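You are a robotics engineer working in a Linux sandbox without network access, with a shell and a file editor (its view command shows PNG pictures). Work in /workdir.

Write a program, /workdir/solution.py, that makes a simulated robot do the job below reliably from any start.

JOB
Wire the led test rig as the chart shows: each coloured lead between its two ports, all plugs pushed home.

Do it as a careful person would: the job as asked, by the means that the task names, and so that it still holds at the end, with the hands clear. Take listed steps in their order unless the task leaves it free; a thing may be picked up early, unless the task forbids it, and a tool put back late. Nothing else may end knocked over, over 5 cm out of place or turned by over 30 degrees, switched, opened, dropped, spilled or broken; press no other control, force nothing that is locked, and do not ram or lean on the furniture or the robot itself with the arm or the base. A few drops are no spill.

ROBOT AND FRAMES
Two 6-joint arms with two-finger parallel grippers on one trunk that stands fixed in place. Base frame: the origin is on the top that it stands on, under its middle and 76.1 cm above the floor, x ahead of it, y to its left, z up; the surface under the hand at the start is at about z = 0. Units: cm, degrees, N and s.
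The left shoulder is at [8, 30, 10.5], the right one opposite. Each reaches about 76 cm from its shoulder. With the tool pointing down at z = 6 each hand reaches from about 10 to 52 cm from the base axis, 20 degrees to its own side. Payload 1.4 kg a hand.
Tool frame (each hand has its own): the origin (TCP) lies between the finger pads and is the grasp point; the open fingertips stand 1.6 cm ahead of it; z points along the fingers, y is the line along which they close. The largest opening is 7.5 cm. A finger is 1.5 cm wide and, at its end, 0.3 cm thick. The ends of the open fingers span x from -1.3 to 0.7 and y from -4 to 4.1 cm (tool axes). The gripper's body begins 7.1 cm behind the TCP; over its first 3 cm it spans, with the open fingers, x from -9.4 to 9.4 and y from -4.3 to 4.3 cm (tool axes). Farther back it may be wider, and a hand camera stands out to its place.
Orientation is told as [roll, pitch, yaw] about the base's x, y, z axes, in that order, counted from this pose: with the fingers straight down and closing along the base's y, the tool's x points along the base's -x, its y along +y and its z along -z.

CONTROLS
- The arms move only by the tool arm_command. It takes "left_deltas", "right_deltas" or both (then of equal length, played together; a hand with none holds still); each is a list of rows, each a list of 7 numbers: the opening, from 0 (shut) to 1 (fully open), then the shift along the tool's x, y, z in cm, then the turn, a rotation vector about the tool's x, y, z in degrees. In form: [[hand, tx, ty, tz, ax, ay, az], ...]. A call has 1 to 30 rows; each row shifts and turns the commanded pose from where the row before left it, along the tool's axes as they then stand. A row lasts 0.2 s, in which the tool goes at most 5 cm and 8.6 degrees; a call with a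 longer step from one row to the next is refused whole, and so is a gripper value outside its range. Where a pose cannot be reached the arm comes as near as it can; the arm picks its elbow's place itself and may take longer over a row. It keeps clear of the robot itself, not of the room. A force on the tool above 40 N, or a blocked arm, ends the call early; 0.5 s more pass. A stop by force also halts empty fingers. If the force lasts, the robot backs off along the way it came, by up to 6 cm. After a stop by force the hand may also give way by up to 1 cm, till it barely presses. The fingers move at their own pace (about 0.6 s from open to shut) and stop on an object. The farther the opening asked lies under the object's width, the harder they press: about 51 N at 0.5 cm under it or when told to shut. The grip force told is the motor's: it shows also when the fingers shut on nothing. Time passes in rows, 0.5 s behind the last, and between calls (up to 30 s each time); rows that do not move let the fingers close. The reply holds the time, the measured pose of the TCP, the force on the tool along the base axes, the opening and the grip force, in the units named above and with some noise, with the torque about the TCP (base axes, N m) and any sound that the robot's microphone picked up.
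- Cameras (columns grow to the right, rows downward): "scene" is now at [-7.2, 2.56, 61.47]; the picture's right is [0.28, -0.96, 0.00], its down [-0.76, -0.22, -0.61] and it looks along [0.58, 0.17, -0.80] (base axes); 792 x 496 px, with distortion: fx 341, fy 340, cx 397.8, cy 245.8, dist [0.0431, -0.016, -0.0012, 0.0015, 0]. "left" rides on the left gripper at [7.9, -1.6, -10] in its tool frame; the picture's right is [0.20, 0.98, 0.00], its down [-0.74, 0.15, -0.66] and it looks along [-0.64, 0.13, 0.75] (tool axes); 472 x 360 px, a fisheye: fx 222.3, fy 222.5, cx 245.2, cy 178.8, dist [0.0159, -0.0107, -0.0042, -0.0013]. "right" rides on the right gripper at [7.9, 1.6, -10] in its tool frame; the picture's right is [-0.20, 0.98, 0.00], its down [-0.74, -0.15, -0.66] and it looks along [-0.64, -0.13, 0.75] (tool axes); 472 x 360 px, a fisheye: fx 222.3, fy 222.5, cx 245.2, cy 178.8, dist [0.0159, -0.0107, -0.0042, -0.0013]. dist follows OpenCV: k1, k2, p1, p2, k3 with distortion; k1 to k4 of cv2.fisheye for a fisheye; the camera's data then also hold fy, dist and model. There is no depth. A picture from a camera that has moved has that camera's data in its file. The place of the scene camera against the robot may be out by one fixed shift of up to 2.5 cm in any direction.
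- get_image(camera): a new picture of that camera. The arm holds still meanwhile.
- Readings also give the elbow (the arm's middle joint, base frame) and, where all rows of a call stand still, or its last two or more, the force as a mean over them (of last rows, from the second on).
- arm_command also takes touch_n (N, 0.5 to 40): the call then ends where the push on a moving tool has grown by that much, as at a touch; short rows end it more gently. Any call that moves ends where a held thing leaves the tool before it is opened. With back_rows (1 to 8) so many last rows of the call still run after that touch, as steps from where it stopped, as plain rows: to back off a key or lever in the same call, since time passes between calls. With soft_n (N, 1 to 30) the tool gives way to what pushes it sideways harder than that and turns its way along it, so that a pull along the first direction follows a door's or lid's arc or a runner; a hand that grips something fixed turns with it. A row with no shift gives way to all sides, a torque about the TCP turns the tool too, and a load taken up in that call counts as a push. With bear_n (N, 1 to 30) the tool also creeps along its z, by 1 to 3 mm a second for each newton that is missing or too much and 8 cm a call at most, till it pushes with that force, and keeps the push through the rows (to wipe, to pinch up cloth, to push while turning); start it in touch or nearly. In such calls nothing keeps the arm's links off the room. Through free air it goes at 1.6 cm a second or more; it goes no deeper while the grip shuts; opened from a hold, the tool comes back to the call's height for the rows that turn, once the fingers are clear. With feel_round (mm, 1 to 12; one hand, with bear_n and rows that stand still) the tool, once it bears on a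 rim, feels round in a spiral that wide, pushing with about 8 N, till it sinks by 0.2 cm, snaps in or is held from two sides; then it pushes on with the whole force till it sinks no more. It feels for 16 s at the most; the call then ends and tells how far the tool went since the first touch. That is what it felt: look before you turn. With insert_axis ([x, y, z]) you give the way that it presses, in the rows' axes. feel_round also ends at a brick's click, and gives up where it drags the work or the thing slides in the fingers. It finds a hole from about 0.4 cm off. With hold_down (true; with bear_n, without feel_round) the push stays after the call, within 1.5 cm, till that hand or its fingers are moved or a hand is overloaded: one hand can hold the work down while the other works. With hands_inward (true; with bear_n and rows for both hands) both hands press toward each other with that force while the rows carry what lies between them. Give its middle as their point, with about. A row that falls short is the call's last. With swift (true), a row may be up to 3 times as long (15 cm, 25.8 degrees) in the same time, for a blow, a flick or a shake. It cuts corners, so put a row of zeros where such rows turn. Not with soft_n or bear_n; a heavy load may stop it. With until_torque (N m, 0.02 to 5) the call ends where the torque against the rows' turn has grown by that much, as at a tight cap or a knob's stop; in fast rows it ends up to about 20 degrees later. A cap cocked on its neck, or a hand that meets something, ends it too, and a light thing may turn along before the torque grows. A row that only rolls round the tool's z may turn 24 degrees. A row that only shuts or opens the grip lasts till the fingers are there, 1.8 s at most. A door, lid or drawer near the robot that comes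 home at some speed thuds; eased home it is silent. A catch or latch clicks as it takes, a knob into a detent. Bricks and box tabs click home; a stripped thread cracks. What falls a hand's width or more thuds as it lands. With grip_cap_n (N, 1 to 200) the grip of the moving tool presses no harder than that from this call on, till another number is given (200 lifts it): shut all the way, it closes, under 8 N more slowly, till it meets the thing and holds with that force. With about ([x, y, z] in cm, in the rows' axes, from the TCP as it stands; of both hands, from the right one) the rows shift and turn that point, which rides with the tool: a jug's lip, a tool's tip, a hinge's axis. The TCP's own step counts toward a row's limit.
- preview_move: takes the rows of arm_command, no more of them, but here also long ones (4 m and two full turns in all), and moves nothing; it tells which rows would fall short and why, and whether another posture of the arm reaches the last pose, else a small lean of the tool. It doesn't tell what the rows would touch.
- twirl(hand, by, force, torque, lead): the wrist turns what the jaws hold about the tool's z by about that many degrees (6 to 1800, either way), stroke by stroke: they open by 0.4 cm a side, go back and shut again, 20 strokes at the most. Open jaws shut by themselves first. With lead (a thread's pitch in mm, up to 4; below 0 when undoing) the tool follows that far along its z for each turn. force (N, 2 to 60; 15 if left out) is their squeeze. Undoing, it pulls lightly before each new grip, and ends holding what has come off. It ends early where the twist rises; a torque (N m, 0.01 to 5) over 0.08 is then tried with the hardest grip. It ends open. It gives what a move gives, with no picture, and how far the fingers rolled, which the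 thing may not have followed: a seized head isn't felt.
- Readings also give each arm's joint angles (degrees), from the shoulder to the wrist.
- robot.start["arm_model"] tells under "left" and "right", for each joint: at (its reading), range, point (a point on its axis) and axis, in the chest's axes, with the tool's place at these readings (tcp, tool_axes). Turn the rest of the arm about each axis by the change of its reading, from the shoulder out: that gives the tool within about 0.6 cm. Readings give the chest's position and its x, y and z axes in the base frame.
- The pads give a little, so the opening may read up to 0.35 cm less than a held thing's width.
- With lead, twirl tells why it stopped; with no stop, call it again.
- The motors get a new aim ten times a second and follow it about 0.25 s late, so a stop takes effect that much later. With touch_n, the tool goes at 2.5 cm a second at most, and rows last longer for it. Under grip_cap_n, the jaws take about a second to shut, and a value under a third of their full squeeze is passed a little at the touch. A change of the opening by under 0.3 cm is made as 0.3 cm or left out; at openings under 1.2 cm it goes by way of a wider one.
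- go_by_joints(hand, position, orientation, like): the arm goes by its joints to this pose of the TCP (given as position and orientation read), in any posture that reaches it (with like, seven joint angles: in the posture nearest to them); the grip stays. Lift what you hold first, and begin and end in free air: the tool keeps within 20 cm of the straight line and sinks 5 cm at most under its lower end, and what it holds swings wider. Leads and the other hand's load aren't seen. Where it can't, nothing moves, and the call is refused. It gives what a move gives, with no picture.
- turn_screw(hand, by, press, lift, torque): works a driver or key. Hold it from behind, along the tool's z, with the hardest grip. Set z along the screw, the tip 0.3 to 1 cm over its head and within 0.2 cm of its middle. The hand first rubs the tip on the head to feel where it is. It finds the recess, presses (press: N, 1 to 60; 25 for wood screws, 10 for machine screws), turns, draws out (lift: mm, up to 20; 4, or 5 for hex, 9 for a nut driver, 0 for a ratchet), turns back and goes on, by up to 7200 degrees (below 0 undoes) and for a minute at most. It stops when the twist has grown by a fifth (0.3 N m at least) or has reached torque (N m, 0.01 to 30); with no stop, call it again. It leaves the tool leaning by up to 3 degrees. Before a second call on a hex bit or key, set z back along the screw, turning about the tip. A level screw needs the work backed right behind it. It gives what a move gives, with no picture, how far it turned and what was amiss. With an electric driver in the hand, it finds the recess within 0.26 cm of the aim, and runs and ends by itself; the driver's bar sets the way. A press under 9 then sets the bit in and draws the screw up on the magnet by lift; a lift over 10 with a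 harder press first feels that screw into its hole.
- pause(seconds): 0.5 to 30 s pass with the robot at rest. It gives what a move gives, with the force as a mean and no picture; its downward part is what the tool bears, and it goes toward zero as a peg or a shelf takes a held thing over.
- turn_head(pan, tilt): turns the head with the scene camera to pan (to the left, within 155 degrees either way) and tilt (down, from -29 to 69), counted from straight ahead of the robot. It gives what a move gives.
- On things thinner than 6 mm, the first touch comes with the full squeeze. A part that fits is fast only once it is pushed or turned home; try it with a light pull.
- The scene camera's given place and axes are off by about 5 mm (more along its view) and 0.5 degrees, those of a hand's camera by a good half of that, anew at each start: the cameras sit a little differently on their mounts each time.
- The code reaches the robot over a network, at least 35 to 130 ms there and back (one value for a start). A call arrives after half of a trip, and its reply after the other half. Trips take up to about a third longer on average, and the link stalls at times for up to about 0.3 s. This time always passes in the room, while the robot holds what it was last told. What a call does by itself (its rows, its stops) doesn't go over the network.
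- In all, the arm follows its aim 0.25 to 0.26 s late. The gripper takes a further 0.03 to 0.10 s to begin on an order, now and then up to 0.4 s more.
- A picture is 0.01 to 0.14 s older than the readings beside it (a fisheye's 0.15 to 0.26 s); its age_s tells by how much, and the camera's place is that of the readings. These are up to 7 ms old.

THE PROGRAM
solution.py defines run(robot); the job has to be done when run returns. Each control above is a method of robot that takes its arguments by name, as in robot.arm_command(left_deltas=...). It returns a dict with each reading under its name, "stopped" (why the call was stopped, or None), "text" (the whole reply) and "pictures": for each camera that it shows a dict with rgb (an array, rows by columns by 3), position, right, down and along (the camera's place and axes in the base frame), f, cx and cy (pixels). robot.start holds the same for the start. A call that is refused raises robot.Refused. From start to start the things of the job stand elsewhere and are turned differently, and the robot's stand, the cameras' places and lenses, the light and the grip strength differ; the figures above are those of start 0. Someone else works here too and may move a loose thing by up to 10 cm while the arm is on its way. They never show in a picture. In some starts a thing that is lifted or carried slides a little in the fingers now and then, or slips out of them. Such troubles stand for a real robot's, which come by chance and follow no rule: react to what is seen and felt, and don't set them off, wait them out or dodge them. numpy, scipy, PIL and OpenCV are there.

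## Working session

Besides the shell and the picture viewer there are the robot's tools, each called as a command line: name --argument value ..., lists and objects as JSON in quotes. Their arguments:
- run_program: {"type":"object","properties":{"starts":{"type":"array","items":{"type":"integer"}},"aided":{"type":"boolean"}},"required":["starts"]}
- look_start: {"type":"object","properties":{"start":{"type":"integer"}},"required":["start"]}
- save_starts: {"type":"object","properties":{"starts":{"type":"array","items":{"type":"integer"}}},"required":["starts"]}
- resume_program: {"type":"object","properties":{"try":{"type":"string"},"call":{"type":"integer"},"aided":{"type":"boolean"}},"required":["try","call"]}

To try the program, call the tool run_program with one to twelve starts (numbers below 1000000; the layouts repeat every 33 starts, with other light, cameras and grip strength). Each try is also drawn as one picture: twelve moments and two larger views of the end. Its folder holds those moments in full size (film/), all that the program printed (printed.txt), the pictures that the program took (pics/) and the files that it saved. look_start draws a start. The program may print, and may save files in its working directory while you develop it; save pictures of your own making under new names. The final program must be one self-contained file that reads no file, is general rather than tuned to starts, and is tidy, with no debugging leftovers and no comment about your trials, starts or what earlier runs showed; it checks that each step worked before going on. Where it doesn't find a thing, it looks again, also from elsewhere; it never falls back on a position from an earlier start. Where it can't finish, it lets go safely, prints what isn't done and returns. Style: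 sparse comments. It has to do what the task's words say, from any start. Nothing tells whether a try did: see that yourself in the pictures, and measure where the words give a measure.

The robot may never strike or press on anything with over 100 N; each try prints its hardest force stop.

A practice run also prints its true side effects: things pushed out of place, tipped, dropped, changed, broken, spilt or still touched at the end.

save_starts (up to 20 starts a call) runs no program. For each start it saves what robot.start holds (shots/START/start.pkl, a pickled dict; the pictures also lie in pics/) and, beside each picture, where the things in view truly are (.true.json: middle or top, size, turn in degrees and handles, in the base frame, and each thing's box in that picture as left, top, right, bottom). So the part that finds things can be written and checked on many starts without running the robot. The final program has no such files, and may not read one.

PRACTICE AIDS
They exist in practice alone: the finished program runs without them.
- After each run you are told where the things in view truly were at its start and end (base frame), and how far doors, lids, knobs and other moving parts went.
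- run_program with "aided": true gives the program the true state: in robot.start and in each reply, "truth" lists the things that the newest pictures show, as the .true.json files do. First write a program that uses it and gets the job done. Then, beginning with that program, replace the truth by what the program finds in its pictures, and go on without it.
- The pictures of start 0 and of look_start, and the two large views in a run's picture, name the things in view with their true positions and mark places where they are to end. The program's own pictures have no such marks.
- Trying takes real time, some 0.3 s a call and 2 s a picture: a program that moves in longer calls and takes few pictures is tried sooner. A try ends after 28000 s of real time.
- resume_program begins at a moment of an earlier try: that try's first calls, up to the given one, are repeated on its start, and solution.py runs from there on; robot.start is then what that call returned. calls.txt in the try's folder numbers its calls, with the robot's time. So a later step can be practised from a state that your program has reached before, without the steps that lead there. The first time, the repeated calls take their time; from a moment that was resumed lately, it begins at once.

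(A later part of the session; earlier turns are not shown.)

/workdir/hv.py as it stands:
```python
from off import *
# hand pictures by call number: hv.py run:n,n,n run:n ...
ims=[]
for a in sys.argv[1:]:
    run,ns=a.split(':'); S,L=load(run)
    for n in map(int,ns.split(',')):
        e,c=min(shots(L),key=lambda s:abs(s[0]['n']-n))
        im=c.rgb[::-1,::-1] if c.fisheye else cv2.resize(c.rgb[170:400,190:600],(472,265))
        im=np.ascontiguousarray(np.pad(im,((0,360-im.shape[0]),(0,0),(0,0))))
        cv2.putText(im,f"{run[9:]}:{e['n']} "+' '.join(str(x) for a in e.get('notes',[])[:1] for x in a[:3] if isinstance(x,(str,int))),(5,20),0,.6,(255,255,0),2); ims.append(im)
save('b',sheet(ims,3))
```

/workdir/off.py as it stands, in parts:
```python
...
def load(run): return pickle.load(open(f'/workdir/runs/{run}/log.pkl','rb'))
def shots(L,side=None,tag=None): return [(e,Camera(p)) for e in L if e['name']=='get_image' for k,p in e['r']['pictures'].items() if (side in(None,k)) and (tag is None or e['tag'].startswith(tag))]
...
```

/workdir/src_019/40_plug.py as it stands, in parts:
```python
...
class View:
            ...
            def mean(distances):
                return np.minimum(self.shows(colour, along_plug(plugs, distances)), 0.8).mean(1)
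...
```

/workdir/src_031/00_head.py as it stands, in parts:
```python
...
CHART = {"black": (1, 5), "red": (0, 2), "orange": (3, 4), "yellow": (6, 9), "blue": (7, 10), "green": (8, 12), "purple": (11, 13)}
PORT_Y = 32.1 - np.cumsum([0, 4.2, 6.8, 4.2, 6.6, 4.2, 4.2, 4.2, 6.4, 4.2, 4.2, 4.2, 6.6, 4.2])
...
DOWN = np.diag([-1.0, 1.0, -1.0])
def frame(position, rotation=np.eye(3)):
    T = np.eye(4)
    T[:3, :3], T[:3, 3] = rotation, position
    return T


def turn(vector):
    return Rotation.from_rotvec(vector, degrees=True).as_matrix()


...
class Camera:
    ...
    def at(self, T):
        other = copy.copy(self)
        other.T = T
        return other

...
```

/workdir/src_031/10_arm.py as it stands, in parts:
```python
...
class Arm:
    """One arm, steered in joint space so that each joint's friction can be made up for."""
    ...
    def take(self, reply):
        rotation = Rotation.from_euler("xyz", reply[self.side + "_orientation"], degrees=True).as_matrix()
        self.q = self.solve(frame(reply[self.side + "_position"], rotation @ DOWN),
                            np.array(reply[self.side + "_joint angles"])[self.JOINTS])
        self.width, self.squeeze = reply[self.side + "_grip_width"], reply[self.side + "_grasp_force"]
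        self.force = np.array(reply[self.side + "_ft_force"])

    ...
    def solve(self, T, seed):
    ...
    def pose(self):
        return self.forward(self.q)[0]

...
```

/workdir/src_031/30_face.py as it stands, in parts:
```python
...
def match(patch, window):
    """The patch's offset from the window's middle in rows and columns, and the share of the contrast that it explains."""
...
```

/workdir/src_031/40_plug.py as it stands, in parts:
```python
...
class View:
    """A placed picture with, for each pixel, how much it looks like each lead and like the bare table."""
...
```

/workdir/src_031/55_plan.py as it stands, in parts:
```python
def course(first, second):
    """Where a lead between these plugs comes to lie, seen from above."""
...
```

```bash
cd /workdir && grep -n -A32 "^699 .*wire" runs/031_start5031/notes.txt | cut -c1-200; python3 - <<'E'
from off import *
S,L=load('031_start5031')
for e in L:
    if e['n']>=728:
        P=[t for t in e['r'].get('truth',[]) if t['name']=='red test plug']
        print(e['n'],e['name'],[ (t['centre'],t['yaw'],t.get('tilt')) for t in P if t['centre'][1]>30],e['r'].get('heard'),e['r'].get('left_grip_width'),e['r'].get('left_position'),e['r'].get('left_ft_force'),[a[0] for a in e.get('notes',[])])
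E
python3 hv.py 031_start5031:584,589,700,702,710,720
```

```text
494:699 t915 wire red [-6.48 30.07  0.64 43.37  0.  ] 0. 0
495-702 t919 pick red 6 [-6.63 29.94  1.12 50.69 18.74] 0.56 9 0 [0 2 0]
496-704 t922 pick red 2 [-6.59 30.42  1.16 46.72 20.16] 0.45 6 0
497-710 t930 light 1.24 6.9 2.11
498-711 t932 flat 1.24 [-0.5 -1.9 12.3] 1.5
499-713 t934 shut [ 0.98 -0.   -0.84  0.02] 1.15 False [-1.2 -2.9 15.3]
500-715 t945 carry False 1.15 [ 0.3 -2.4  3. ]
501-718 t946 aim red 0 [-0.51  0.21  0.46] [ 0.16 -0.39  0.14] true [40.5 35.8  4.6 -1.  92. ] F [-4.2 -0.3  0. ] 6
502-721 t949 aim red 0 [-0.61  0.04  0.36] [-0.26 -0.19 -0.11] true [40.4 35.6  4.5 -1.  92. ] F [ 0.4 -0.1 -1.9] 6
503-724 t952 touch red 0 [1.   0.28 0.82] [ 0.04 -1.77  0.17] true [42.  35.8  4.9 -2.  94. ] F [-1.7  0.9 -0.4] 7
504-725 t954 raise red 0 [1.01 0.14 0.61] [-0.33 -1.64 -0.06] true [42.  35.7  4.8 -2.  93. ] F [-4.2 -0.5  1.4] 7
505-726 t955 stroke0.25 red 0 [1.02 0.06 0.53] [-0.47 -1.54 -0.19] true [42.  35.7  4.7 -2.  93. ] F [-4.5  0.7  2.2] 7
506-727 t956 stroke0.05 red 0 [0.99 0.14 0.14] [-0.83 -1.    0.38] true [42.  35.6  4.3 -1.  93. ] F [-4.2  0.5  1.8] 7
507-728 t956 stroke-0.15 red 0 [ 1.08 -0.01 -0.2 ] [-0.57 -0.83 -0.92] true [42.1 35.6  4.  -2.  93. ] F [-2.5 -0.5  0.4] 7
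508-729 t958 stroke-0.35 red 0 [ 1.14  0.01 -0.26] [-0.81 -0.81 -0.52] true [42.1 35.6  3.9 -2.  93. ] F [-4.3  1.5  0.8] 7
509-730 t958 stroke-0.55 red 0 [ 1.25  0.04 -0.32] [-0.66 -0.92 -0.49] true [42.3 35.6  3.9 -2.  93. ] F [-5.3 -0.2  3. ] 7
510-730 t958 felt True [0.   0.35]
511-731 t959 push6/0 red 0 [ 1.54  0.07 -0.24] [ 0.45 -0.37  0.3 ] true [42.5 35.6  3.9 -1.  92. ] F [-9.5  0.5 -1.2] 7
512-731 t959 lead False 6 False
513-732 t961 push12/0 red 0 [ 1.94  0.1  -0.12] [ 0.42 -0.76  0.3 ] true [42.8 35.6  3.9 -1.  92. ] F [-13.   -0.4  -4.2] 7
514-732 t961 lead False 12 False
515-733 t962 push16/0 red 0 [ 2.09  0.13 -0.06] [ 0.49 -0.97  0.17] true [42.9 35.6  3.9 -1.  92. ] F [-13.9   1.2  -4.2] 7
516-733 t962 lead False 16 False
517-734 t963 push16/4 red 0 [ 1.85  0.09 -0.23] [ 0.48 -2.06  0.44] true [42.9 35.6  3.9 -2.  94. ] F [ 2.4 -0.6 -2.6] 7
518-734 t963 lead True 16 False
519-735 t964 push16/8 red 0 [2.07 0.09 0.17] [ 1.59 -6.84  0.28] true [42.9 35.6  3.8 -3.  96. ] F [-14.7   0.3   7.1] 7
520-735 t964 lead False 16 False
521-736 t966 push16/-4 red 0 [ 2.38  0.1  -0.06] [ 0.77  1.36 -0.12] true [43.1 35.6  4.1  1.  88. ] F [-22.6   1.4  -7.2] 7
522-736 t966 lead False 16 True
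523-737 t967 eased red 0 [ 2.07  0.02 -0.29] [0.57 2.09 0.09] true [43.1 35.6  4.1  1.  88. ] F [-1.8  1.3  0. ] 7
524-741 t973 filled 14 0
525-742 t973 shown [1.03 0.64 0.99 1.09 1.05 0.55 1.04 1.04 0.83 0.92 1.03 0.84 0.81 0.86] [0, 1, 2, 3, 4, 5, 6, 7, 8, 9, 10, 11, 12, 13]
728 arm_command [([42.1, 35.6, 4.0], -92.0, 93)] None 1.15 [41.82, 35.62, 4.59] [-2.5, -0.5, 0.4] ['stroke-0.15']
729 arm_command [([42.1, 35.6, 3.9], -92.0, 93)] None 1.15 [41.88, 35.61, 4.52] [-4.3, 1.5, 0.8] ['stroke-0.35']
730 arm_command [([42.3, 35.6, 3.9], -92.0, 93)] None 1.15 [41.99, 35.64, 4.46] [-5.3, -0.2, 3.0] ['stroke-0.55', 'felt']
731 arm_command [([42.5, 35.6, 3.9], -91.0, 92)] None 1.15 [42.28, 35.6, 4.59] [-9.5, 0.5, -1.2] ['push6/0', 'lead']
732 arm_command [([42.8, 35.6, 3.9], -91.0, 92)] None 1.15 [42.68, 35.63, 4.69] [-13.0, -0.4, -4.2] ['push12/0', 'lead']
733 arm_command [([42.9, 35.6, 3.9], -91.0, 92)] None 1.15 [42.83, 35.66, 4.73] [-13.9, 1.2, -4.2] ['push16/0', 'lead']
734 arm_command [([42.9, 35.6, 3.9], -92.0, 94)] None 1.15 [42.59, 35.61, 4.48] [2.4, -0.6, -2.6] ['push16/4', 'lead']
735 arm_command [([42.9, 35.6, 3.8], -93.0, 96)] None 1.15 [42.82, 35.63, 4.56] [-14.7, 0.3, 7.1] ['push16/8', 'lead']
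736 arm_command [([43.1, 35.6, 4.1], -89.0, 88)] snap 1.15 [43.13, 35.65, 4.92] [-22.6, 1.4, -7.2] ['push16/-4', 'lead']
737 arm_command [([43.1, 35.6, 4.1], -89.0, 88)] None 1.15 [42.83, 35.56, 4.74] [-1.8, 1.3, 0.0] ['eased']
738 arm_command [([43.1, 35.6, 4.0], -89.0, 89)] None 2.14 [42.81, 35.56, 4.74] [-0.3, 1.0, -0.5] []
739 arm_command [([43.1, 35.6, 4.0], -89.0, 89)] None 2.14 [41.56, 35.69, 13.9] [0.7, -1.0, -2.7] []
740 arm_command [([43.1, 35.6, 4.0], -89.0, 89)] None 0.0 [26.7, 36.66, 18.22] [2.2, -0.3, 1.8] []
741 go_by_joints [([43.1, 35.6, 4.0], -89.0, 89)] None 0.0 [26.48, 36.5, 18.06] [-0.2, -0.8, -0.7] ['filled']
742 get_image [([43.1, 35.6, 4.0], -89.0, 89)] None None None None ['shown']
```

View /workdir/v/b.png

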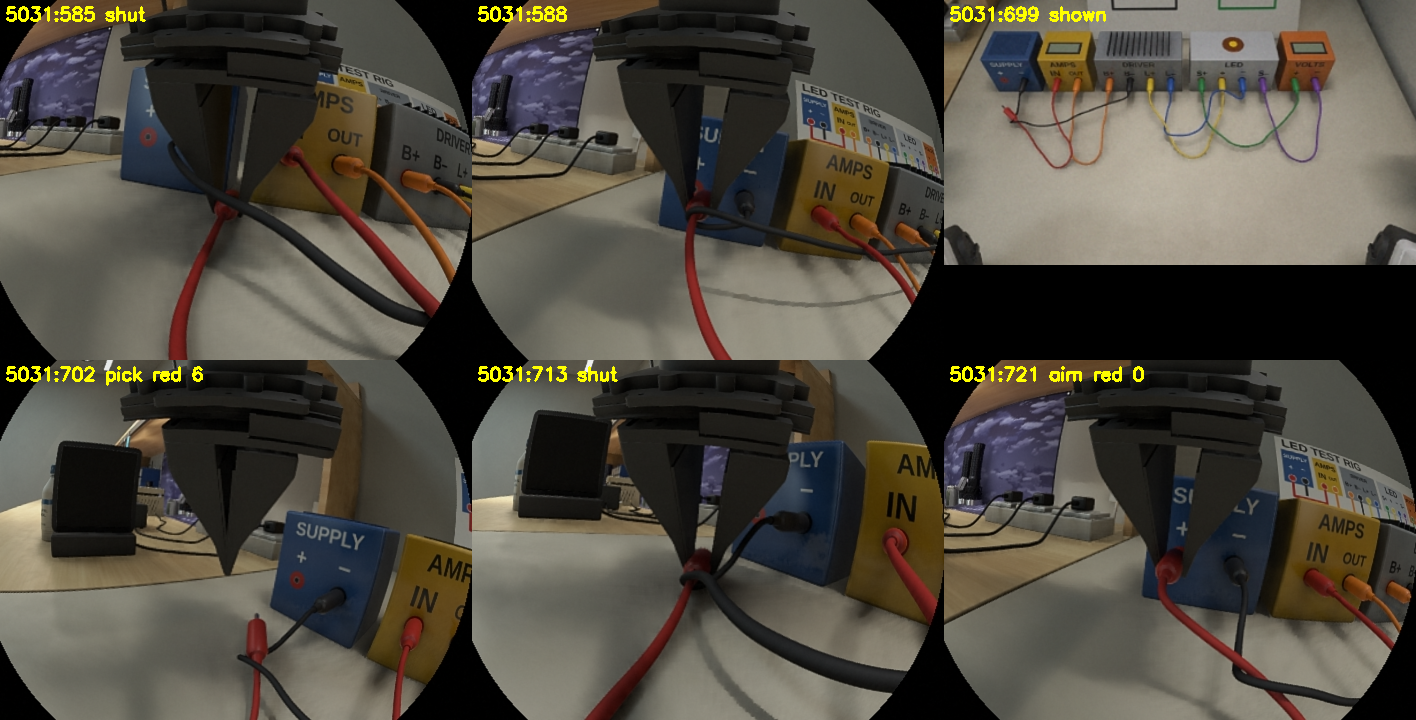

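```bash
cd /workdir && cat > a35.py <<'E'
import sys,re,glob,numpy as np
np.set_printoptions(precision=2,suppress=True,linewidth=200)
def nums(t): return [float(x) for x in re.findall(r'-?\d+\.?\d*',t)]
rows=[]
for run in sys.argv[1].split(','):
  for f in sorted(glob.glob(f'runs/{run}*/notes.txt')):
    R=[]; snap=False
    for l in open(f):
        w=l.split(); tag=w[2]; br=re.findall(r'\[(.*?)\]',l)
        if tag=='shut': held=nums(br[0])[0]
        if tag.startswith('push'): pm=nums(br[0])[0]; ptag=tag
        if tag=='lead': snap=w[-1]=='True'
        if tag=='eased' and snap:
            m=nums(br[0]); t=nums(br[2])[0] if 'None' not in l else np.nan
            R.append([f.split('/')[1],w[0],w[3],w[4],ptag,pm-3-held,m[0]-3-held,t])
    if R:
        face=43.4 if np.nanmedian([r[-1] for r in R])>40 else 38.4
        rows+=[r[:-1]+[r[-1]-face] for r in R]
A=np.array([r[-3:] for r in rows],float); print(len(A)); print(np.nanpercentile(A,[0,5,50,95,99,100],axis=0))
for r in sorted(rows,key=lambda r:-r[5]):
    if r[5]>-1.95 or r[7]<-.05: print(*r[:5],np.array(r[5:]))
E
python3 a35.py 021,023,024,026,030,031; python3 hv.py 031_start5028:320,326,360 031_start1013:470,476,560 031_start5021:505,510,560
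```

```text
951
[[-3.35 -3.78 -0.3 ]
 [-2.8  -3.08  0.  ]
 [-2.34 -2.66  0.  ]
 [-1.94 -2.3   0.  ]
 [-1.74 -2.07  0.  ]
 [-1.27 -1.6   0.  ]]
023_start44 567 purple 11 push16/0 [-1.27 -1.6    nan]
031_start5031 737 red 0 push16/-4 [-1.6  -1.91 -0.3 ]
031_start1013 574 orange 4 push16/0 [-1.61 -1.96  0.  ]
024_start99 466 yellow 9 push16/-4 [-1.63 -2.07  0.  ]
023_start48 405 yellow 6 push16/0 [-1.64 -2.03  0.  ]
031_start5006 352 blue 7 push16/0 [-1.67 -2.02  0.  ]
031_start5022 529 blue 10 push16/4 [-1.7  -2.08  0.  ]
030_start5014 389 blue 10 push16/4 [-1.71 -1.75  0.  ]
021_start35 208 yellow 9 push12/0 [-1.74 -2.03  0.  ]
021_start65 612 yellow 9 push16/4 [-1.74 -2.14  0.  ]
023_start44 407 green 8 push16/0 [-1.74 -2.12   nan]
023_start44 481 purple 13 push16/0 [-1.74 -2.13   nan]
021_start35 445 blue 7 push12/0 [-1.77 -2.05  0.  ]
024_start118 243 blue 7 push16/4 [-1.78 -2.07  0.  ]
031_start5031 366 yellow 6 push16/0 [-1.79 -2.23  0.  ]
023_start45 543 black 1 push16/4 [-1.81 -2.11  0.  ]
030_start5014 576 orange 3 push16/4 [-1.81 -2.27  0.  ]
023_start36 223 green 8 push16/4 [-1.82 -2.19   nan]
023_start45 371 green 8 push16/4 [-1.82 -2.17   nan]
021_start43 615 black 5 push16/0 [-1.82 -2.27  0.  ]
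026_start162 266 green 12 push16/4 [-1.82 -2.14   nan]
031_start5021 638 black 1 push16/0 [-1.83 -2.22  0.  ]
021_start35 527 black 1 push16/-4 [-1.83 -2.16  0.  ]
026_start3012 740 red 0 push12/0 [-1.85 -2.18  0.  ]
030_start5006 855 yellow 9 push16/0 [-1.87 -2.31  0.  ]
031_start5027 275 yellow 9 push12/0 [-1.87 -2.16  0.  ]
031_start5028 583 blue 7 push12/0 [-1.87 -2.16  0.  ]
031_start5006 651 black 5 push16/4 [-1.88 -2.2   0.  ]
024_start115 197 blue 7 push16/0 [-1.88 -2.18  0.  ]
026_start163 611 orange 4 push16/4 [-1.88 -2.32  0.  ]
021_start47 465 red 2 push16/4 [-1.89 -2.22  0.  ]
023_start44 374 yellow 6 push16/0 [-1.89 -2.36  0.  ]
024_start127 192 yellow 6 push16/0 [-1.89 -2.36  0.  ]
030_start5006 370 orange 3 push16/0 [-1.89 -2.23  0.  ]
031_start5019 856 green 8 push16/-4 [-1.89 -2.31   nan]
021_start56 161 yellow 6 push16/0 [-1.9  -2.36  0.  ]
024_start100 392 yellow 6 push16/4 [-1.91 -2.29  0.  ]
030_start5005 499 red 2 push16/0 [-1.91 -2.25  0.  ]
030_start5006 584 black 1 push16/0 [-1.91 -2.28  0.  ]
031_start5022 562 orange 3 push16/0 [-1.91 -2.3   0.  ]
031_start5031 300 blue 7 push16/0 [-1.91 -2.3   0.  ]
030_start5013 328 green 12 push16/-4 [-1.91 -2.2    nan]
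030_start5006 697 blue 10 push16/0 [-1.92 -2.39  0.  ]
026_start1019 298 black 1 push16/4 [-1.92 -1.95  0.  ]
026_start3006 157 yellow 6 push16/4 [-1.93 -2.31  0.  ]
021_start43 364 yellow 9 push12/0 [-1.94 -2.18  0.  ]
024_start119 343 orange 3 push16/4 [-1.94 -2.31  0.  ]
026_start1019 337 yellow 9 push16/0 [-1.94 -2.31  0.  ]
023_start48 148 purple 11 push16/0 [-1.95 -2.28   nan]
```

View /workdir/v/b.png

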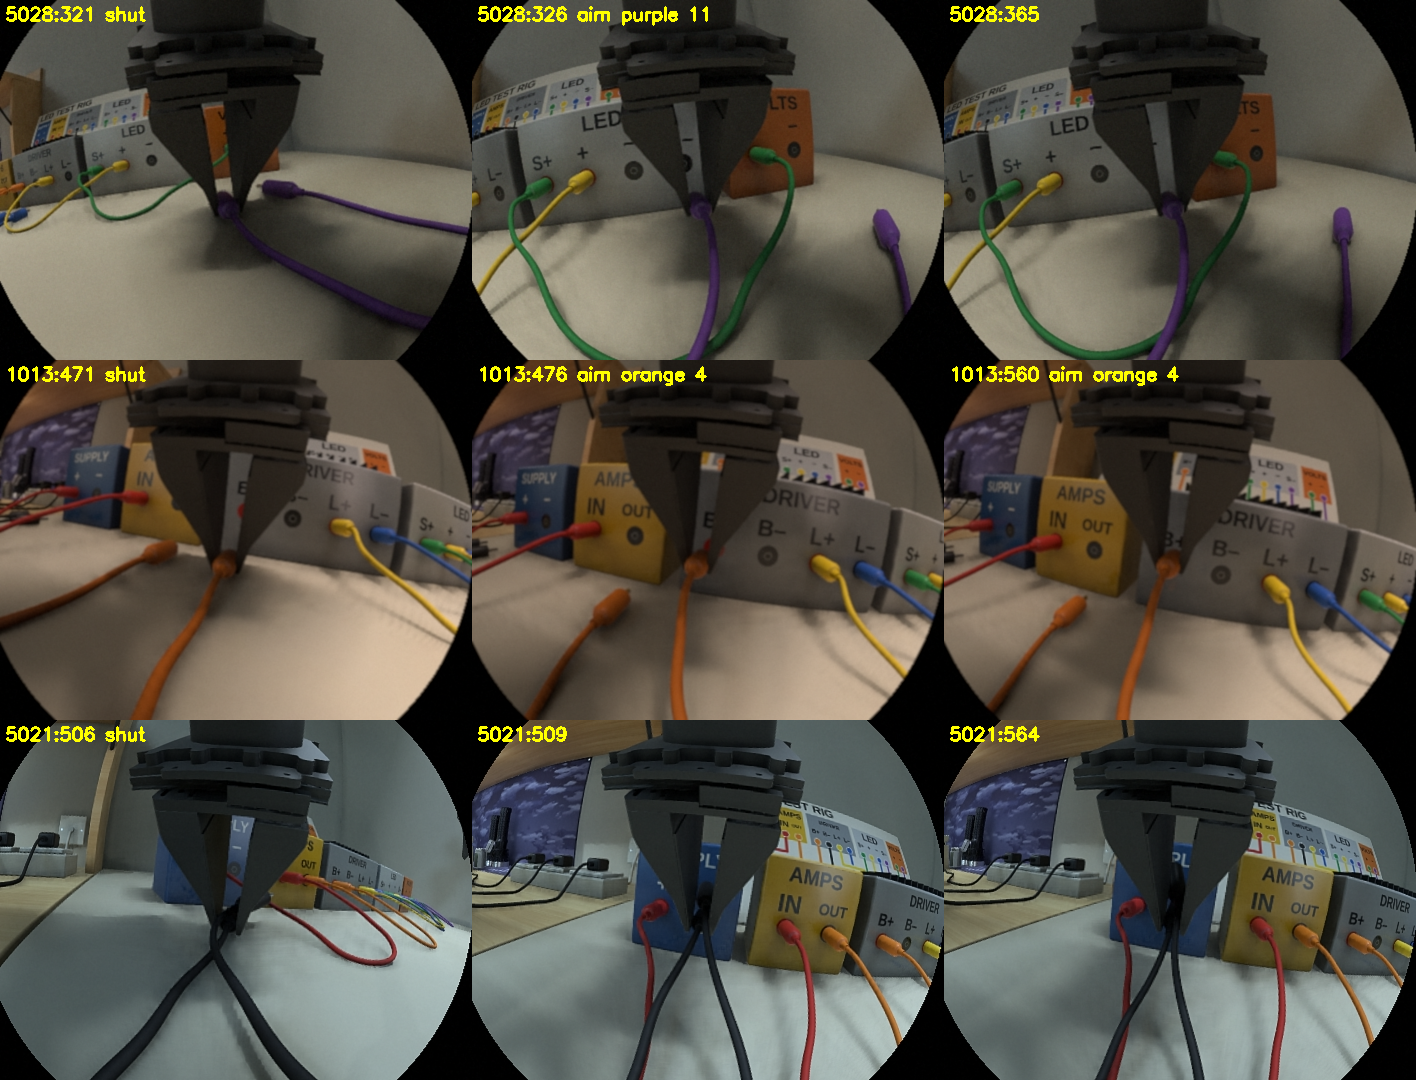

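```bash
cd /workdir && grep -A42 "^309 .*wire" runs/031_start5028/notes.txt | cut -c1-170 | grep -v stroke; echo; grep -A62 "^457 .*wire" runs/031_start1013/notes.txt | cut -c1-170 | grep -v stroke
```

```text
309 t442 wire purple [-16.5  -26.52   0.64  25.41   0.  ] 0.18 11
312 t446 pick purple 6 [-16.42 -26.47   0.67  26.63  -0.96] 0.44 17 -20 [0 0 0]
314 t448 pick purple 2 [-16.44 -26.46   0.66  26.18  -0.64] 0.41 12 -20
318 t453 light 1.26 2.4 1.8
319 t455 flat 1.26 [3.  1.5 4.9] 1.63
321 t456 shut [ 0.7  -0.   -1.24 -0.3 ] 1.16 False [-0.2  1.3  6.5]
323 t469 carry False 1.16 [ 0.8 -1.1  2.7]
326 t471 aim purple 11 [-2.22 -0.22 -2.41] [-0.54  3.65 -0.34] true None F [-2.1 -0.6 -1. ] 9
329 t473 aim purple 11 [-2.07 -0.34 -2.01] [-0.88  2.94 -0.28] true None F [ 1.1  0.4 -1.4] 9
334 t479 touch purple 11 [-0.16  0.04 -2.03] [-0.54  2.22  0.15] true None F [-1.   0.6  3. ] 11
335 t480 raise purple 11 [-0.1   0.07 -0.81] [ 0.51  0.65 -0.38] true None F [ 3.4  1.7 -0.4] 11
336 t481 raise purple 11 [-0.1   0.03 -0.8 ] [ 0.21  0.58 -0.04] true None F [2.8 2.8 0.3] 11
337 t482 raise purple 11 [-0.1  -0.02 -0.77] [ 0.57  0.54 -0.52] true None F [ 2.7  2.4 -0.8] 11
342 t487 felt False [0.   0.35]
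346 t490 aim purple 11 [-1.55 -0.32 -0.2 ] [-0.64  1.78 -0.18] true None F [-1.4  0.4 -3.2] 12
349 t492 aim purple 11 [-1.63 -0.36 -0.23] [-0.75  1.96 -0.17] true None F [ 0.   0.7 -1.3] 12
354 t498 touch purple 11 [-0.08  0.07 -1.14] [-0.26  2.1   0.09] true None F [-0.4  0.   2.2] 11
355 t499 raise purple 11 [-0.02  0.07 -0.52] [-0.07  1.2   0.28] true None F [3.5 1.5 0.1] 11
356 t500 raise purple 11 [-0.07  0.01 -0.54] [-0.06  1.2   0.38] true None F [3.4 3.7 0. ] 11
357 t501 raise purple 11 [-0.13  0.04 -0.63] [ 0.3   1.26 -0.2 ] true None F [3.8 2.6 0.3] 11
363 t507 felt False [-0.02  1.36]
367 t510 aim purple 11 [-1.66 -0.14 -0.27] [-0.36  2.28  0.26] true None F [ 0.1  0.  -2.7] 11
370 t512 aim purple 11 [-1.67 -0.28 -0.26] [-0.68  2.19  0.12] true None F [-0.3  0.7 -2.7] 11
375 t518 touch purple 11 [-0.09 -0.14 -1.06] [-0.44  2.32  0.12] true None F [-0.2  0.3  2. ] 11
376 t519 raise purple 11 [-0.08 -0.06 -0.4 ] [ 0.64  1.24 -0.32] true None F [3.5 2.8 0. ] 11
377 t520 raise purple 11 [-0.04 -0.08 -0.46] [0.27 1.   0.37] true None F [4.4 2.7 0.6] 11
378 t521 raise purple 11 [-0.06  0.   -0.5 ] [0.87 1.05 0.08] true None F [3.5 2.5 0.6] 11

457 t657 wire orange [-7.12 10.1   0.64  2.17  0.  ] 0.11 4
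460 t662 pick orange 6 [-7.07 10.08  0.7   1.89 -2.36] 0.5 23 0 [0 0 0]
462 t664 pick orange 2 [-7.1  10.04  0.71  2.13 -2.64] 0.45 14 0
468 t672 light 1.22 7.6 1.66
469 t674 flat 1.22 [ 0.6 -1.6 10. ] 1.53
471 t675 shut [ 0.3  -0.   -1.13 -2.02] 1.14 False [ 0.5 -1.5 11.1]
473 t685 carry False 1.14 [-0.8 -0.3  1.3]
476 t686 aim orange 4 [-0.93  0.54 -0.49] [0.56 1.27 1.11] true [36.4 19.3  3.5  1.  90. ] F [-2.6  1.2 -0.6] 14
479 t688 aim orange 4 [-0.47  0.21  0.23] [-0.91 -0.56  0.14] true [36.8 19.   4.2  0.  92. ] F [0.4 0.2 0.4] 18
484 t693 touch orange 4 [-0.32  0.58 -0.92] [1.07 1.7  0.54] true [37.  19.4  3.1  1.  90. ] F [-2.9 -1.9  2.5] 14
485 t694 raise orange 4 [-0.33  0.37  0.26] [-0.64  0.13  0.19] true [37.  19.3  4.3  0.  91. ] F [ 0.3 -2.9 -0.4] 14
486 t695 raise orange 4 [-0.31  0.36  0.22] [-0.86  0.13  0.19] true [37.  19.3  4.3  0.  91. ] F [-3.2 -1.4  1.8] 14
487 t696 raise orange 4 [-0.35  0.28  0.25] [-0.57  0.13 -0.14] true [37.  19.3  4.2  0.  91. ] F [-3.3  0.   1. ] 14
492 t701 felt False [0.   0.35]
496 t703 aim orange 4 [-1.1   0.31  0.41] [0.99 0.86 0.91] true [35.8 19.2  4.3  1.  90. ] F [-2.6  1.8 -0.9] 18
499 t706 aim orange 4 [-0.93 -0.35  1.27] [-0.71 -0.25 -0.46] true [36.  18.5  5.2  0.  92. ] F [-0.1 -0.4  0.7] 20
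502 t708 touch orange 4 [-0.02  0.27  0.26] [0.53 1.11 0.39] true [37.  19.1  4.3  1.  90. ] F [-4.  -1.5  1.6] 18
503 t710 raise orange 4 [0.01 0.23 0.31] [-0.07  1.12  0.35] true [37.  19.1  4.3  1.  90. ] F [-0.3 -1.8 -0.8] 18
509 t715 felt False [-0.29  1.34]
513 t718 aim orange 4 [-1.02  0.43  0.47] [0.85 0.64 1.07] true [35.9 19.2  4.4  1.  91. ] F [-2.7  1.5 -1.7] 18
516 t720 aim orange 4 [-0.91 -0.24  1.32] [-0.78 -0.46 -0.49] true [36.1 18.6  5.3  0.  92. ] F [ 0.6 -0.9  1.7] 20
519 t723 touch orange 4 [0.   0.73 0.21] [0.95 1.05 1.3 ] true [37.  19.5  4.2  1.  91. ] F [-1.9 -0.8  0.7] 17
520 t724 raise orange 4 [0.04 0.67 0.34] [0.33 1.16 0.57] true [37.  19.5  4.3  1.  91. ] F [ 1.1 -1.5  0.4] 17
521 t726 raise orange 4 [-0.01  0.5   0.38] [0.8  0.54 0.77] true [37.  19.4  4.3  1.  91. ] F [-1.6 -1.  -0.1] 17
522 t726 raise orange 4 [0.04 0.56 0.4 ] [0.5  0.35 0.9 ] true [37.  19.4  4.3  1.  91. ] F [ 0.3 -2.4  0.9] 17
530 t734 felt False [-0.28  1.36]
534 t737 aim orange 4 [-1.22  0.41  0.51] [1.12 0.88 0.95] true [35.7 19.2  4.4  1.  91. ] F [-3.1  2.5 -1.6] 18
537 t739 aim orange 4 [-0.79 -0.18  1.24] [-0.75 -0.42 -0.4 ] true [36.2 18.6  5.2  0.  92. ] F [-0.1 -0.5  2.1] 20
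542 t744 touch orange 4 [0.01 0.57 0.37] [0.75 1.17 1.17] true [37.  19.3  4.4  1.  91. ] F [-2.8 -0.9  0.4] 17
543 t745 raise orange 4 [0.06 0.54 0.44] [0.58 1.17 0.63] true [37.  19.4  4.4  1.  91. ] F [-0.2 -3.   0. ] 17
544 t746 raise orange 4 [0.06 0.53 0.45] [0.13 1.28 0.54] true [37.  19.4  4.4  1.  90. ] F [-0.6 -3.5 -1.3] 17
545 t747 raise orange 4 [0.06 0.54 0.44] [-0.32  1.48  0.44] true [37.  19.4  4.4  1.  90. ] F [-0.6 -2.4  0.3] 17
553 t754 felt False [-0.31  1.4 ]
557 t757 aim orange 4 [-1.07  0.01  0.5 ] [0.65 1.11 0.89] true [35.8 18.8  4.4  1.  90. ] F [-2.6  3.2 -0.8] 18
560 t760 aim orange 4 [-0.85 -0.56  1.16] [-1.25  0.17 -0.29] true [36.2 18.2  5.1  0.  92. ] F [ 0.8 -2.1  1.6] 21
563 t762 touch orange 4 [-0.01  0.38  0.3 ] [0.98 1.1  1.21] true [37.  19.2  4.3  1.  91. ] F [-2.3 -2.3  1.9] 17
```

```bash
cd /workdir && cat > a36.py <<'E'
from off import *
run,side,a,b=sys.argv[1],sys.argv[2],int(sys.argv[3]),int(sys.argv[4])
S,L=load(run)
class R: start=S
arm=Arm(R,side); cmd=arm.pose
for e in L:
    r=e['r']
    if e['name']=='go_by_joints' and e['kw']['hand']==side:
        cmd=frame(e['kw']['position'],Rotation.from_euler('xyz',e['kw']['orientation'],degrees=True).as_matrix()@DOWN)
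    rows=e['kw'].get(side+'_deltas') or []
    for row in rows: cmd=cmd@frame(row[1:4],turn(row[4:]))
    if side+'_position' in r:
        arm.take(r)
        if rows and (r['stopped'] or 'text' in r): cmd=arm.pose
        if a<=e['n']<=b and (rows or e['name']=='go_by_joints'):
            print(e['n'],e['name'][:3],len(rows),'t%.0f'%r['t'],'cmd-q',arm.solve(cmd,arm.q)-arm.q,'q',arm.q.round(),'pos',arm.pose[:3,3].round(1),{k:v for k,v in e['kw'].items() if 'delt' not in k and k not in('position','orientation')},r['stopped'],r.get('text','')[:200],[x[0] for x in e.get('notes',[])])
E
python3 a36.py 031_start5028 right 305 346; python3 a36.py 031_start1013 left 470 490; python3 a36.py 031_start1013 right 470 490
```

```text
305 arm 2 t436 cmd-q [-0.31 -0.08  0.08 -0.56  0.52 -0.15] q [ 41.  16. 109.  19. 115.  35.] pos [41.9 -4.5  5.6] {'grip_cap_n': 200} None  []
306 arm 6 t438 cmd-q [ 0.52 -1.19 -1.73  1.93  0.98  0.73] q [ 43.  10.  97.  38. 115.  37.] pos [40.4 -4.3 13.9] {} None  []
307 arm 12 t441 cmd-q [ 0.13  0.66 -1.66  1.5  -0.94 -0.99] q [-26. -35. 122.  56.  74. -20.] pos [ 27.1 -36.6  17.8] {} None  []
308 go_ 0 t442 cmd-q [ 0.07  0.48 -1.31  1.29 -0.54 -0.64] q [-26. -35. 122.  56.  74. -20.] pos [ 27.2 -36.5  17.9] {'hand': 'right'} None  ['filled']
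310 arm 6 t445 cmd-q [-0.25  0.39  0.93 -1.56  0.7   0.85] q [ 26. -41. 136.  44. 102.  17.] pos [ 26.7 -22.3  13.3] {} None  []
311 arm 3 t446 cmd-q [-0.22 -0.39  0.76 -2.01 -0.61 -0.07] q [ 25. -43. 148.  34. 101.  17.] pos [ 26.5 -22.4   8.6] {} None  []
313 arm 3 t448 cmd-q [-0.65  1.05  0.6  -2.05 -1.31 -0.79] q [ 25. -41. 156.  23. 100.  15.] pos [ 26.7 -22.5   4.4] {} None  []
315 arm 2 t449 cmd-q [ 0.11  0.75  0.76 -1.42  1.1   1.28] q [ 25. -40. 157.  22. 101.  16.] pos [ 27.  -22.5   4.2] {} None  []
316 arm 2 t450 cmd-q [-0.02  0.4   0.74 -1.42  0.87  0.95] q [ 25. -40. 157.  22. 101.  16.] pos [ 26.9 -22.5   4. ] {'grip_cap_n': 200} None  []
317 arm 3 t452 cmd-q [-0.3   0.83  0.84 -1.67 -0.7   0.71] q [ 25. -39. 160.  17. 101.  16.] pos [ 26.9 -22.5   2.7] {} None  []
318 arm 2 t453 cmd-q [-0.2   0.45  0.82 -1.04 -0.66  0.76] q [ 24. -38. 160.  17. 101.  16.] pos [ 27.1 -22.5   2.7] {'grip_cap_n': 3} None  ['light']
319 arm 9 t455 cmd-q [0. 0. 0. 0. 0. 0.] q [ 25. -39. 161.  17. 101.  16.] pos [ 27.  -22.5   2.5] {} None t: 454.6
left_position: [27.3, 36.7, 18.22]
left_orientation: [-0.4, -40.0, 0.3]
left_ft_force: [-0.1, -0.5, 1.0]
left_ft_torque: [0.02, -0.04, 0.05]
left_grip_width: 0.0
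left_grasp_force: 40.6
left_j ['flat']
320 arm 2 t456 cmd-q [ 0.   -0.2   0.05  0.04 -0.    0.05] q [ 25. -38. 161.  16. 101.  16.] pos [ 27.  -22.5   2.5] {'grip_cap_n': 200} None  []
322 arm 3 t458 cmd-q [-0.04  0.1  -0.08  0.08 -0.05 -0.  ] q [ 25. -39. 161.  16. 101.  16.] pos [ 27.  -22.5   2.5] {} None  []
323 arm 14 t469 cmd-q [ 0.81 -0.76 -1.51 -1.42  1.67  0.25] q [ 26.  -4. 134.  13. 105.  23.] pos [ 37.4 -17.8   3.6] {'touch_n': 14} None  ['carry']
325 arm 5 t471 cmd-q [-0.18 -1.04 -3.47 -1.12  1.47 -1.69] q [ 25.  -1. 132.  13. 105.  22.] pos [ 38.6 -17.6   3.6] {} None  []
327 arm 2 t472 cmd-q [ 0.03 -3.32 -3.22 -0.25  1.79 -1.24] q [ 25.  -1. 132.  13. 105.  22.] pos [ 38.7 -17.6   3.9] {} None  []
328 arm 2 t473 cmd-q [-0.08 -3.29 -3.28 -0.37  1.64 -1.66] q [ 25.  -2. 132.  13. 105.  22.] pos [ 38.7 -17.7   4.1] {} None  []
330 arm 2 t474 cmd-q [ 0.01 -3.33 -3.35 -0.37  1.67 -1.35] q [ 25.  -2. 132.  13. 105.  21.] pos [ 38.8 -17.8   4.2] {} None  []
331 arm 2 t475 cmd-q [ 0.01 -3.61 -3.21 -0.27  0.33 -1.69] q [ 25.  -2. 132.  13. 105.  21.] pos [ 38.8 -17.8   4.2] {} None  []
332 arm 11 t478 cmd-q [-0.38 -1.14 -3.46  1.38 -0.43 -1.38] q [ 24.   1. 129.  13. 104.  20.] pos [ 40.  -17.6   3.8] {} None  []
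333 arm 2 t479 cmd-q [-0.28 -1.05 -1.24 -1.83  1.06 -0.35] q [ 24.   2. 129.  11. 104.  21.] pos [ 40.6 -17.4   3.8] {} None  []
335 arm 2 t480 cmd-q [-0.27 -3.84 -1.32 -1.32  1.16  0.37] q [ 24.  -0. 129.  11. 104.  21.] pos [ 40.6 -17.4   5. ] {} None  ['raise']
336 arm 2 t481 cmd-q [-0.26 -3.78 -1.18 -1.44  1.21 -1.64] q [ 24.  -0. 130.  11. 104.  21.] pos [ 40.6 -17.4   5. ] {} None  ['raise']
337 arm 2 t482 cmd-q [-0.16 -3.7  -1.18 -1.33  1.25  0.32] q [ 24.  -0. 130.  11. 104.  21.] pos [ 40.6 -17.4   5. ] {} None  ['raise']
338 arm 2 t483 cmd-q [-0.23 -3.57 -1.19 -1.31 -0.12 -1.37] q [ 24.  -0. 130.  11. 104.  20.] pos [ 40.6 -17.5   5. ] {} None  ['stroke0.25']
339 arm 2 t484 cmd-q [-0.24 -3.29 -1.32 -1.13 -0.22  0.52] q [ 24.  -0. 130.  11. 104.  21.] pos [ 40.5 -17.5   5. ] {} None  ['stroke0.05']
340 arm 2 t485 cmd-q [-0.13 -3.08 -1.15 -1.38 -0.09 -0.51] q [ 24.  -0. 130.  11. 104.  21.] pos [ 40.5 -17.5   4.9] {} None  ['stroke-0.15']
341 arm 2 t486 cmd-q [-0.22 -2.71 -1.35 -1.21 -0.32 -0.53] q [ 24.  -1. 130.  10. 104.  21.] pos [ 40.5 -17.5   4.9] {} None  ['stroke-0.35']
342 arm 2 t487 cmd-q [-0.24 -2.44 -1.3  -2.75 -0.35 -1.64] q [ 24.  -1. 130.  10. 103.  20.] pos [ 40.5 -17.5   4.8] {} None  ['stroke-0.55', 'felt']
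343 arm 5 t488 cmd-q [ 0.84 -3.27 -3.4   1.31  2.    0.32] q [ 25.  -3. 134.  13. 105.  23.] pos [ 37.8 -17.9   3.9] {} None  []
345 arm 5 t490 cmd-q [ 0.06 -2.64 -3.45  1.58  0.78 -1.42] q [ 25.  -3. 130.  16. 105.  22.] pos [ 39.  -17.7   5.7] {} None  []
470 arm 2 t675 cmd-q [ 0.7   0.19  2.48  5.74 -4.39 -0.54] q [ 34. -14. 149.   9. 114.  29.] pos [31.9 18.2  2. ] {'grip_cap_n': 200} None  []
472 arm 3 t676 cmd-q [ 0.34  0.01  0.11  0.1  -0.46  0.19] q [ 34. -14. 148.   9. 114.  28.] pos [32.1 18.4  2.1] {} None  []
473 arm 10 t685 cmd-q [ 0.29  0.    0.18 -0.16 -1.86 -0.08] q [ 30. -14. 141.  15. 111.  23.] pos [34.2 18.7  5.1] {'touch_n': 14} None  ['carry']
475 arm 3 t686 cmd-q [ 0.25 -0.1  -1.57 -0.37 -1.83 -1.04] q [ 28. -11. 139.  14. 110.  22.] pos [35.4 19.   5. ] {} None  []
477 arm 2 t687 cmd-q [ 0.2  -1.86  0.01 -0.25 -1.95 -0.81] q [ 28. -13. 139.  12. 109.  21.] pos [36.  18.6  5.9] {} None  []
478 arm 2 t688 cmd-q [ 0.42 -0.42 -0.4   2.64 -1.68  0.01] q [ 28. -13. 140.  12. 109.  21.] pos [35.8 18.7  5.6] {} None  []
480 arm 2 t689 cmd-q [ 0.1  -1.87 -0.03  2.25 -2.05  0.05] q [ 28. -13. 140.  13. 108.  21.] pos [35.7 18.7  5.8] {} None  []
481 arm 2 t690 cmd-q [ 0.29 -0.61  0.01  0.63 -1.7  -1.02] q [ 27. -13. 140.  13. 108.  21.] pos [35.7 18.7  5.6] {} None  []
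482 arm 5 t692 cmd-q [ 0.53  0.18 -2.09  1.99  0.83 -0.97] q [ 27.  -9. 138.  13. 110.  21.] pos [36.  19.1  4.6] {} None  []
483 arm 2 t693 cmd-q [-0.01 -0.52 -0.55 -2.85  0.83  0.02] q [ 27.  -9. 138.  13. 110.  21.] pos [36.1 19.2  4.7] {} None  []
485 arm 2 t694 cmd-q [ 0.04 -1.8  -0.95 -1.34 -1.23 -0.03] q [ 27. -12. 139.  13. 109.  21.] pos [36.  19.   5.8] {} None  ['raise']
486 arm 2 t695 cmd-q [-0.04 -0.5  -0.72 -4.38 -1.35  0.  ] q [ 27. -12. 139.  13. 108.  21.] pos [36.1 19.   5.7] {} None  ['raise']
487 arm 2 t696 cmd-q [ 0.53 -0.44 -0.56 -4.8   0.72 -0.85] q [ 27. -12. 139.  13. 109.  20.] pos [36.  18.9  5.8] {} None  ['raise']
488 arm 2 t697 cmd-q [ 0.29 -0.43 -0.72 -4.58 -1.12  0.18] q [ 27. -12. 139.  13. 108.  20.] pos [36.1 19.1  5.8] {} None  ['stroke0.25']
489 arm 2 t698 cmd-q [-0.06  0.31 -0.7  -4.56 -1.37 -0.03] q [ 27. -11. 139.  13. 108.  20.] pos [36.1 18.9  5.2] {} None  ['stroke0.05']
490 arm 2 t699 cmd-q [ 0.65 -0.74 -0.77 -4.64  2.28  0.95] q [ 28. -11. 139.  13. 109.  21.] pos [36.  18.9  5.3] {} None  ['stroke-0.15']
```

```bash
cd /workdir && cat > a37.py <<'E'
from off import *
from multiprocessing import Pool
def one(d):
    S,L=load(d[5:]); out=[]; refs={}
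    xs=[t['centre'][0] for e in L for t in e['r'].get('truth',[]) if 'plug' in t['name'] and abs(t['centre'][2]-4)<.1]; home=np.median(xs)
    ys=[t['centre'][1] for t in L[-1]['r']['truth'] if t['name']=='red test plug']; mid=max(ys)-32.1
    sc=[(e,c) for e,c in shots(L,'scene') if any(a[0]=='shown' for a in e.get('notes',[]))]
    for k,(e,c) in enumerate(sc):
        filled=[a for a in e['notes'] if a[0]=='shown'][0][2]
        v=View(c.at(e['more']['cam']))
        for p in list(refs):
            if p not in filled: del refs[p]
        for p in filled:
            T=[t['centre'][0]-home for t in e['r']['truth'] if 'plug' in t['name'] and abs(t['centre'][1]-mid-PORT_Y[p])<.6 and t['centre'][2]>3]
            rear=v.rear(p); x=T[0] if T else np.nan
            if p in refs:
                (mm,_),share=match(refs[p][0][7:-7],rear); out.append((d[5:],e['n'],p,mm,share,x,refs[p][1],k==len(sc)-1))
            else: refs[p]=(rear,x)
    return out
D=sorted(sum([glob.glob(f'runs/{r}*') for r in sys.argv[1].split(',')],[]))
R=sum(Pool(8).map(one,D),[]); pickle.dump(R,open('v/creep.pkl','wb'))
A=np.array([r[2:] for r in R],float); null=A[(np.abs(A[:,3])<.05)&(np.abs(A[:,4])<.05)]
print(len(A),len(null),np.percentile(null[:,1],[.1,1,5,50,95,99,99.9]),np.percentile(null[:,2],[.1,1,5,50]))
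for th in (.8,1,1.2,1.5):
    print(th,'ports flagged any time',len({(r[0],r[2]) for r in R if r[3]>th and r[4]>.85}),'at end',len({(r[0],r[2]) for r in R if r[3]>th and r[4]>.85 and r[7]}),'of runs',len(D))
for r in R:
    if r[5]<-.15 or r[7] and (r[3]>.8 or r[5]<-.05): print(*r[:3],np.array(r[3:],float))
E
nproc; python3 a37.py 026,030,031
```

```text
2
4467 3146 [-0.89 -0.64 -0.36  0.03  0.39  0.71  1.39] [0.88 0.94 0.97 0.99]
0.8 ports flagged any time 12 at end 4 of runs 36
1 ports flagged any time 8 at end 1 of runs 36
1.2 ports flagged any time 8 at end 1 of runs 36
1.5 ports flagged any time 5 at end 1 of runs 36
026_start1003 480 0 [ 2.34  0.96 -0.3   0.    0.  ]
026_start1003 537 0 [ 1.99  0.96 -0.3   0.    0.  ]
026_start1003 572 0 [ 1.75  0.96 -0.3   0.    0.  ]
026_start1003 606 0 [ 2.07  0.96 -0.3   0.    1.  ]
026_start2001 486 2 [0.94 0.99 0.   0.   1.  ]
026_start3012 745 7 [0.91 0.99 0.   0.   1.  ]
030_start5011 702 2 [ 0.29  1.   -0.1   0.    1.  ]
031_start5006 552 0 [ 1.14  0.97 -0.2   0.    0.  ]
031_start5006 568 0 [ 1.6   0.85 -0.2   0.    0.  ]
031_start5006 583 0 [ 1.35  0.97 -0.2   0.    0.  ]
031_start5006 602 0 [ 0.84  0.89 -0.2   0.    0.  ]
031_start5006 617 0 [ 0.9   0.97 -0.2   0.    0.  ]
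031_start5006 656 0 [ 0.53  0.91 -0.2   0.    1.  ]
031_start5006 656 1 [ 0.68  0.91 -0.1   0.    1.  ]
031_start5019 861 9 [ 0.82  0.99 -0.1   0.    1.  ]
031_start5019 861 10 [-0.31  0.95 -0.1   0.    1.  ]
031_start5028 701 0 [ 0.49  0.94 -0.1   0.    1.  ]
031_start5031 742 1 [-0.26  0.97 -0.1   0.    1.  ]
```

```bash
cd /workdir && cat > a38.py <<'E'
from off import *
import re
def nums(t): return [float(x) for x in re.findall(r'-?\d+\.?\d*',t)]
hang={c:course(*map(seated,p)) for c,p in CHART.items()}
st=collections.defaultdict(list)
for run in sys.argv[1].split(','):
  for f in sorted(glob.glob(f'runs/{run}*/notes.txt')):
    cur=None
    for l in open(f):
        w=l.split(); tag=w[2]; br=re.findall(r'\[(.*?)\]',l)
        if tag=='shown': filled=set(map(int,nums(br[1]))); cur=None
        if tag=='wire':
            p=np.array(nums(br[0])); port=int(w[-1])
            ins=tuple(c for c,ps in CHART.items() if set(ps)<=filled and not ps[0]<port<ps[1] and cv2.pointPolygonTest(np.float32(hang[c]),(min(p[0],-2),p[1]),False)>0)
            cur=dict(f=f.split('/')[1],n=w[0],feels=0,snag=0,home=0,held=0,p=p); st[(ins,port if ins else None)].append(cur)
        if cur:
            if tag=='felt': cur['feels']+=1
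            if tag=='carry': cur['held']=1; cur['snag']|=w[3]=='True'
            if tag=='lead' and w[-1]=='True': cur['home']=1
for k,v in sorted(st.items(),key=lambda kv:-len(kv[1])):
    v=[c for c in v if c['held']]
    if v: print(k,len(v),'home %.2f snag %.2f feels %.2f'%tuple(np.mean([c[x] for c in v]) for x in('home','snag','feels')),[(c['f'],c['n']) for c in v if not c['home']] if k[0] else '')
E
python3 a38.py 021,023,024,026,030,031
```

```text
((), None) 929 home 0.96 snag 0.02 feels 1.06 
(('blue',), 6) 29 home 0.93 snag 0.03 feels 1.07 [('021_start47', '306'), ('024_start99', '471')]
(('red',), 5) 13 home 1.00 snag 0.00 feels 1.00 []
(('black',), 0) 10 home 0.70 snag 0.00 feels 2.40 [('030_start5005', '504'), ('031_start5005', '494'), ('031_start5031', '572')]
(('yellow',), 10) 4 home 1.00 snag 0.00 feels 1.00 []
(('red',), 3) 3 home 1.00 snag 0.00 feels 1.00 []
(('orange',), 0) 3 home 1.00 snag 0.00 feels 1.00 []
(('yellow',), 0) 1 home 1.00 snag 0.00 feels 1.00 []
```

```bash
cd /workdir && cat t28.py; grep -n "stopped" src/10_arm.py
```

```text
from off import *
import time
# planned order on the starting layouts, with the model's own landing
notes=[]
import off; off.note=lambda *a,**k: notes.append(a)
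class R:
    def __init__(s,S): s.start=S; s.Refused=Exception
import os
cache=pickle.load(open('v/lay.pkl','rb')) if os.path.exists('v/lay.pkl') else {}
for s in range(33):
    S=pickle.load(open(f'shots/{s}/start.pkl','rb')); J=Job(R(S))
    if s not in cache:
        c=Camera(S['pictures']['scene']); rig=find_rig(c)[0]; c=c.at(inv(rig)@c.T); c=J.face.align(c,c.T,np.array([1.5,1.5,1.5,.4,.4,.4]))[0]; V=View(c)
        cache[s]=rig,{col:V.find_plugs(col) for col in CHART}
    rig,F=cache[s]; J.hands=[Fitter(a,rig,J.face,J.filled) for a in J.arms]
    loose={col:[p for p,c in f[:2] if c>.8] for col,f in F.items()}; low=[f"{c[:3]}{[round(x[1],2) for x in F[c][:3]]}" for c in CHART if len(loose[c])<2 or (len(F[c])>2 and F[c][2][1]>.75)]
    loose={c:p for c,p in loose.items() if len(p)==2}; wired=[]; o=''; t=time.time()
    while loose:
        col,p,port=plan(loose,wired,J.reachable); q=[e for e in loose[col] if e is not p][0]; B,tg=landing(p,q,port)
        o+=f" {col[:3]}{'L' if p[1]>q[1] else 'R'}{port}" +(f"[{notes[-1][1]:.1f}]" if not wired else ''); wired.append(col); del loose[col]
    print(s,o,*low)
pickle.dump(cache,open('v/lay.pkl','wb'))
35:        self.stopped = False
112:            self.stopped = bool(reply["stopped"]) or "out of reach" in reply["text"]
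113:            self.aim = self.q.copy() if self.stopped else path[first:first + 30][-1]
114:            if self.stopped:
```

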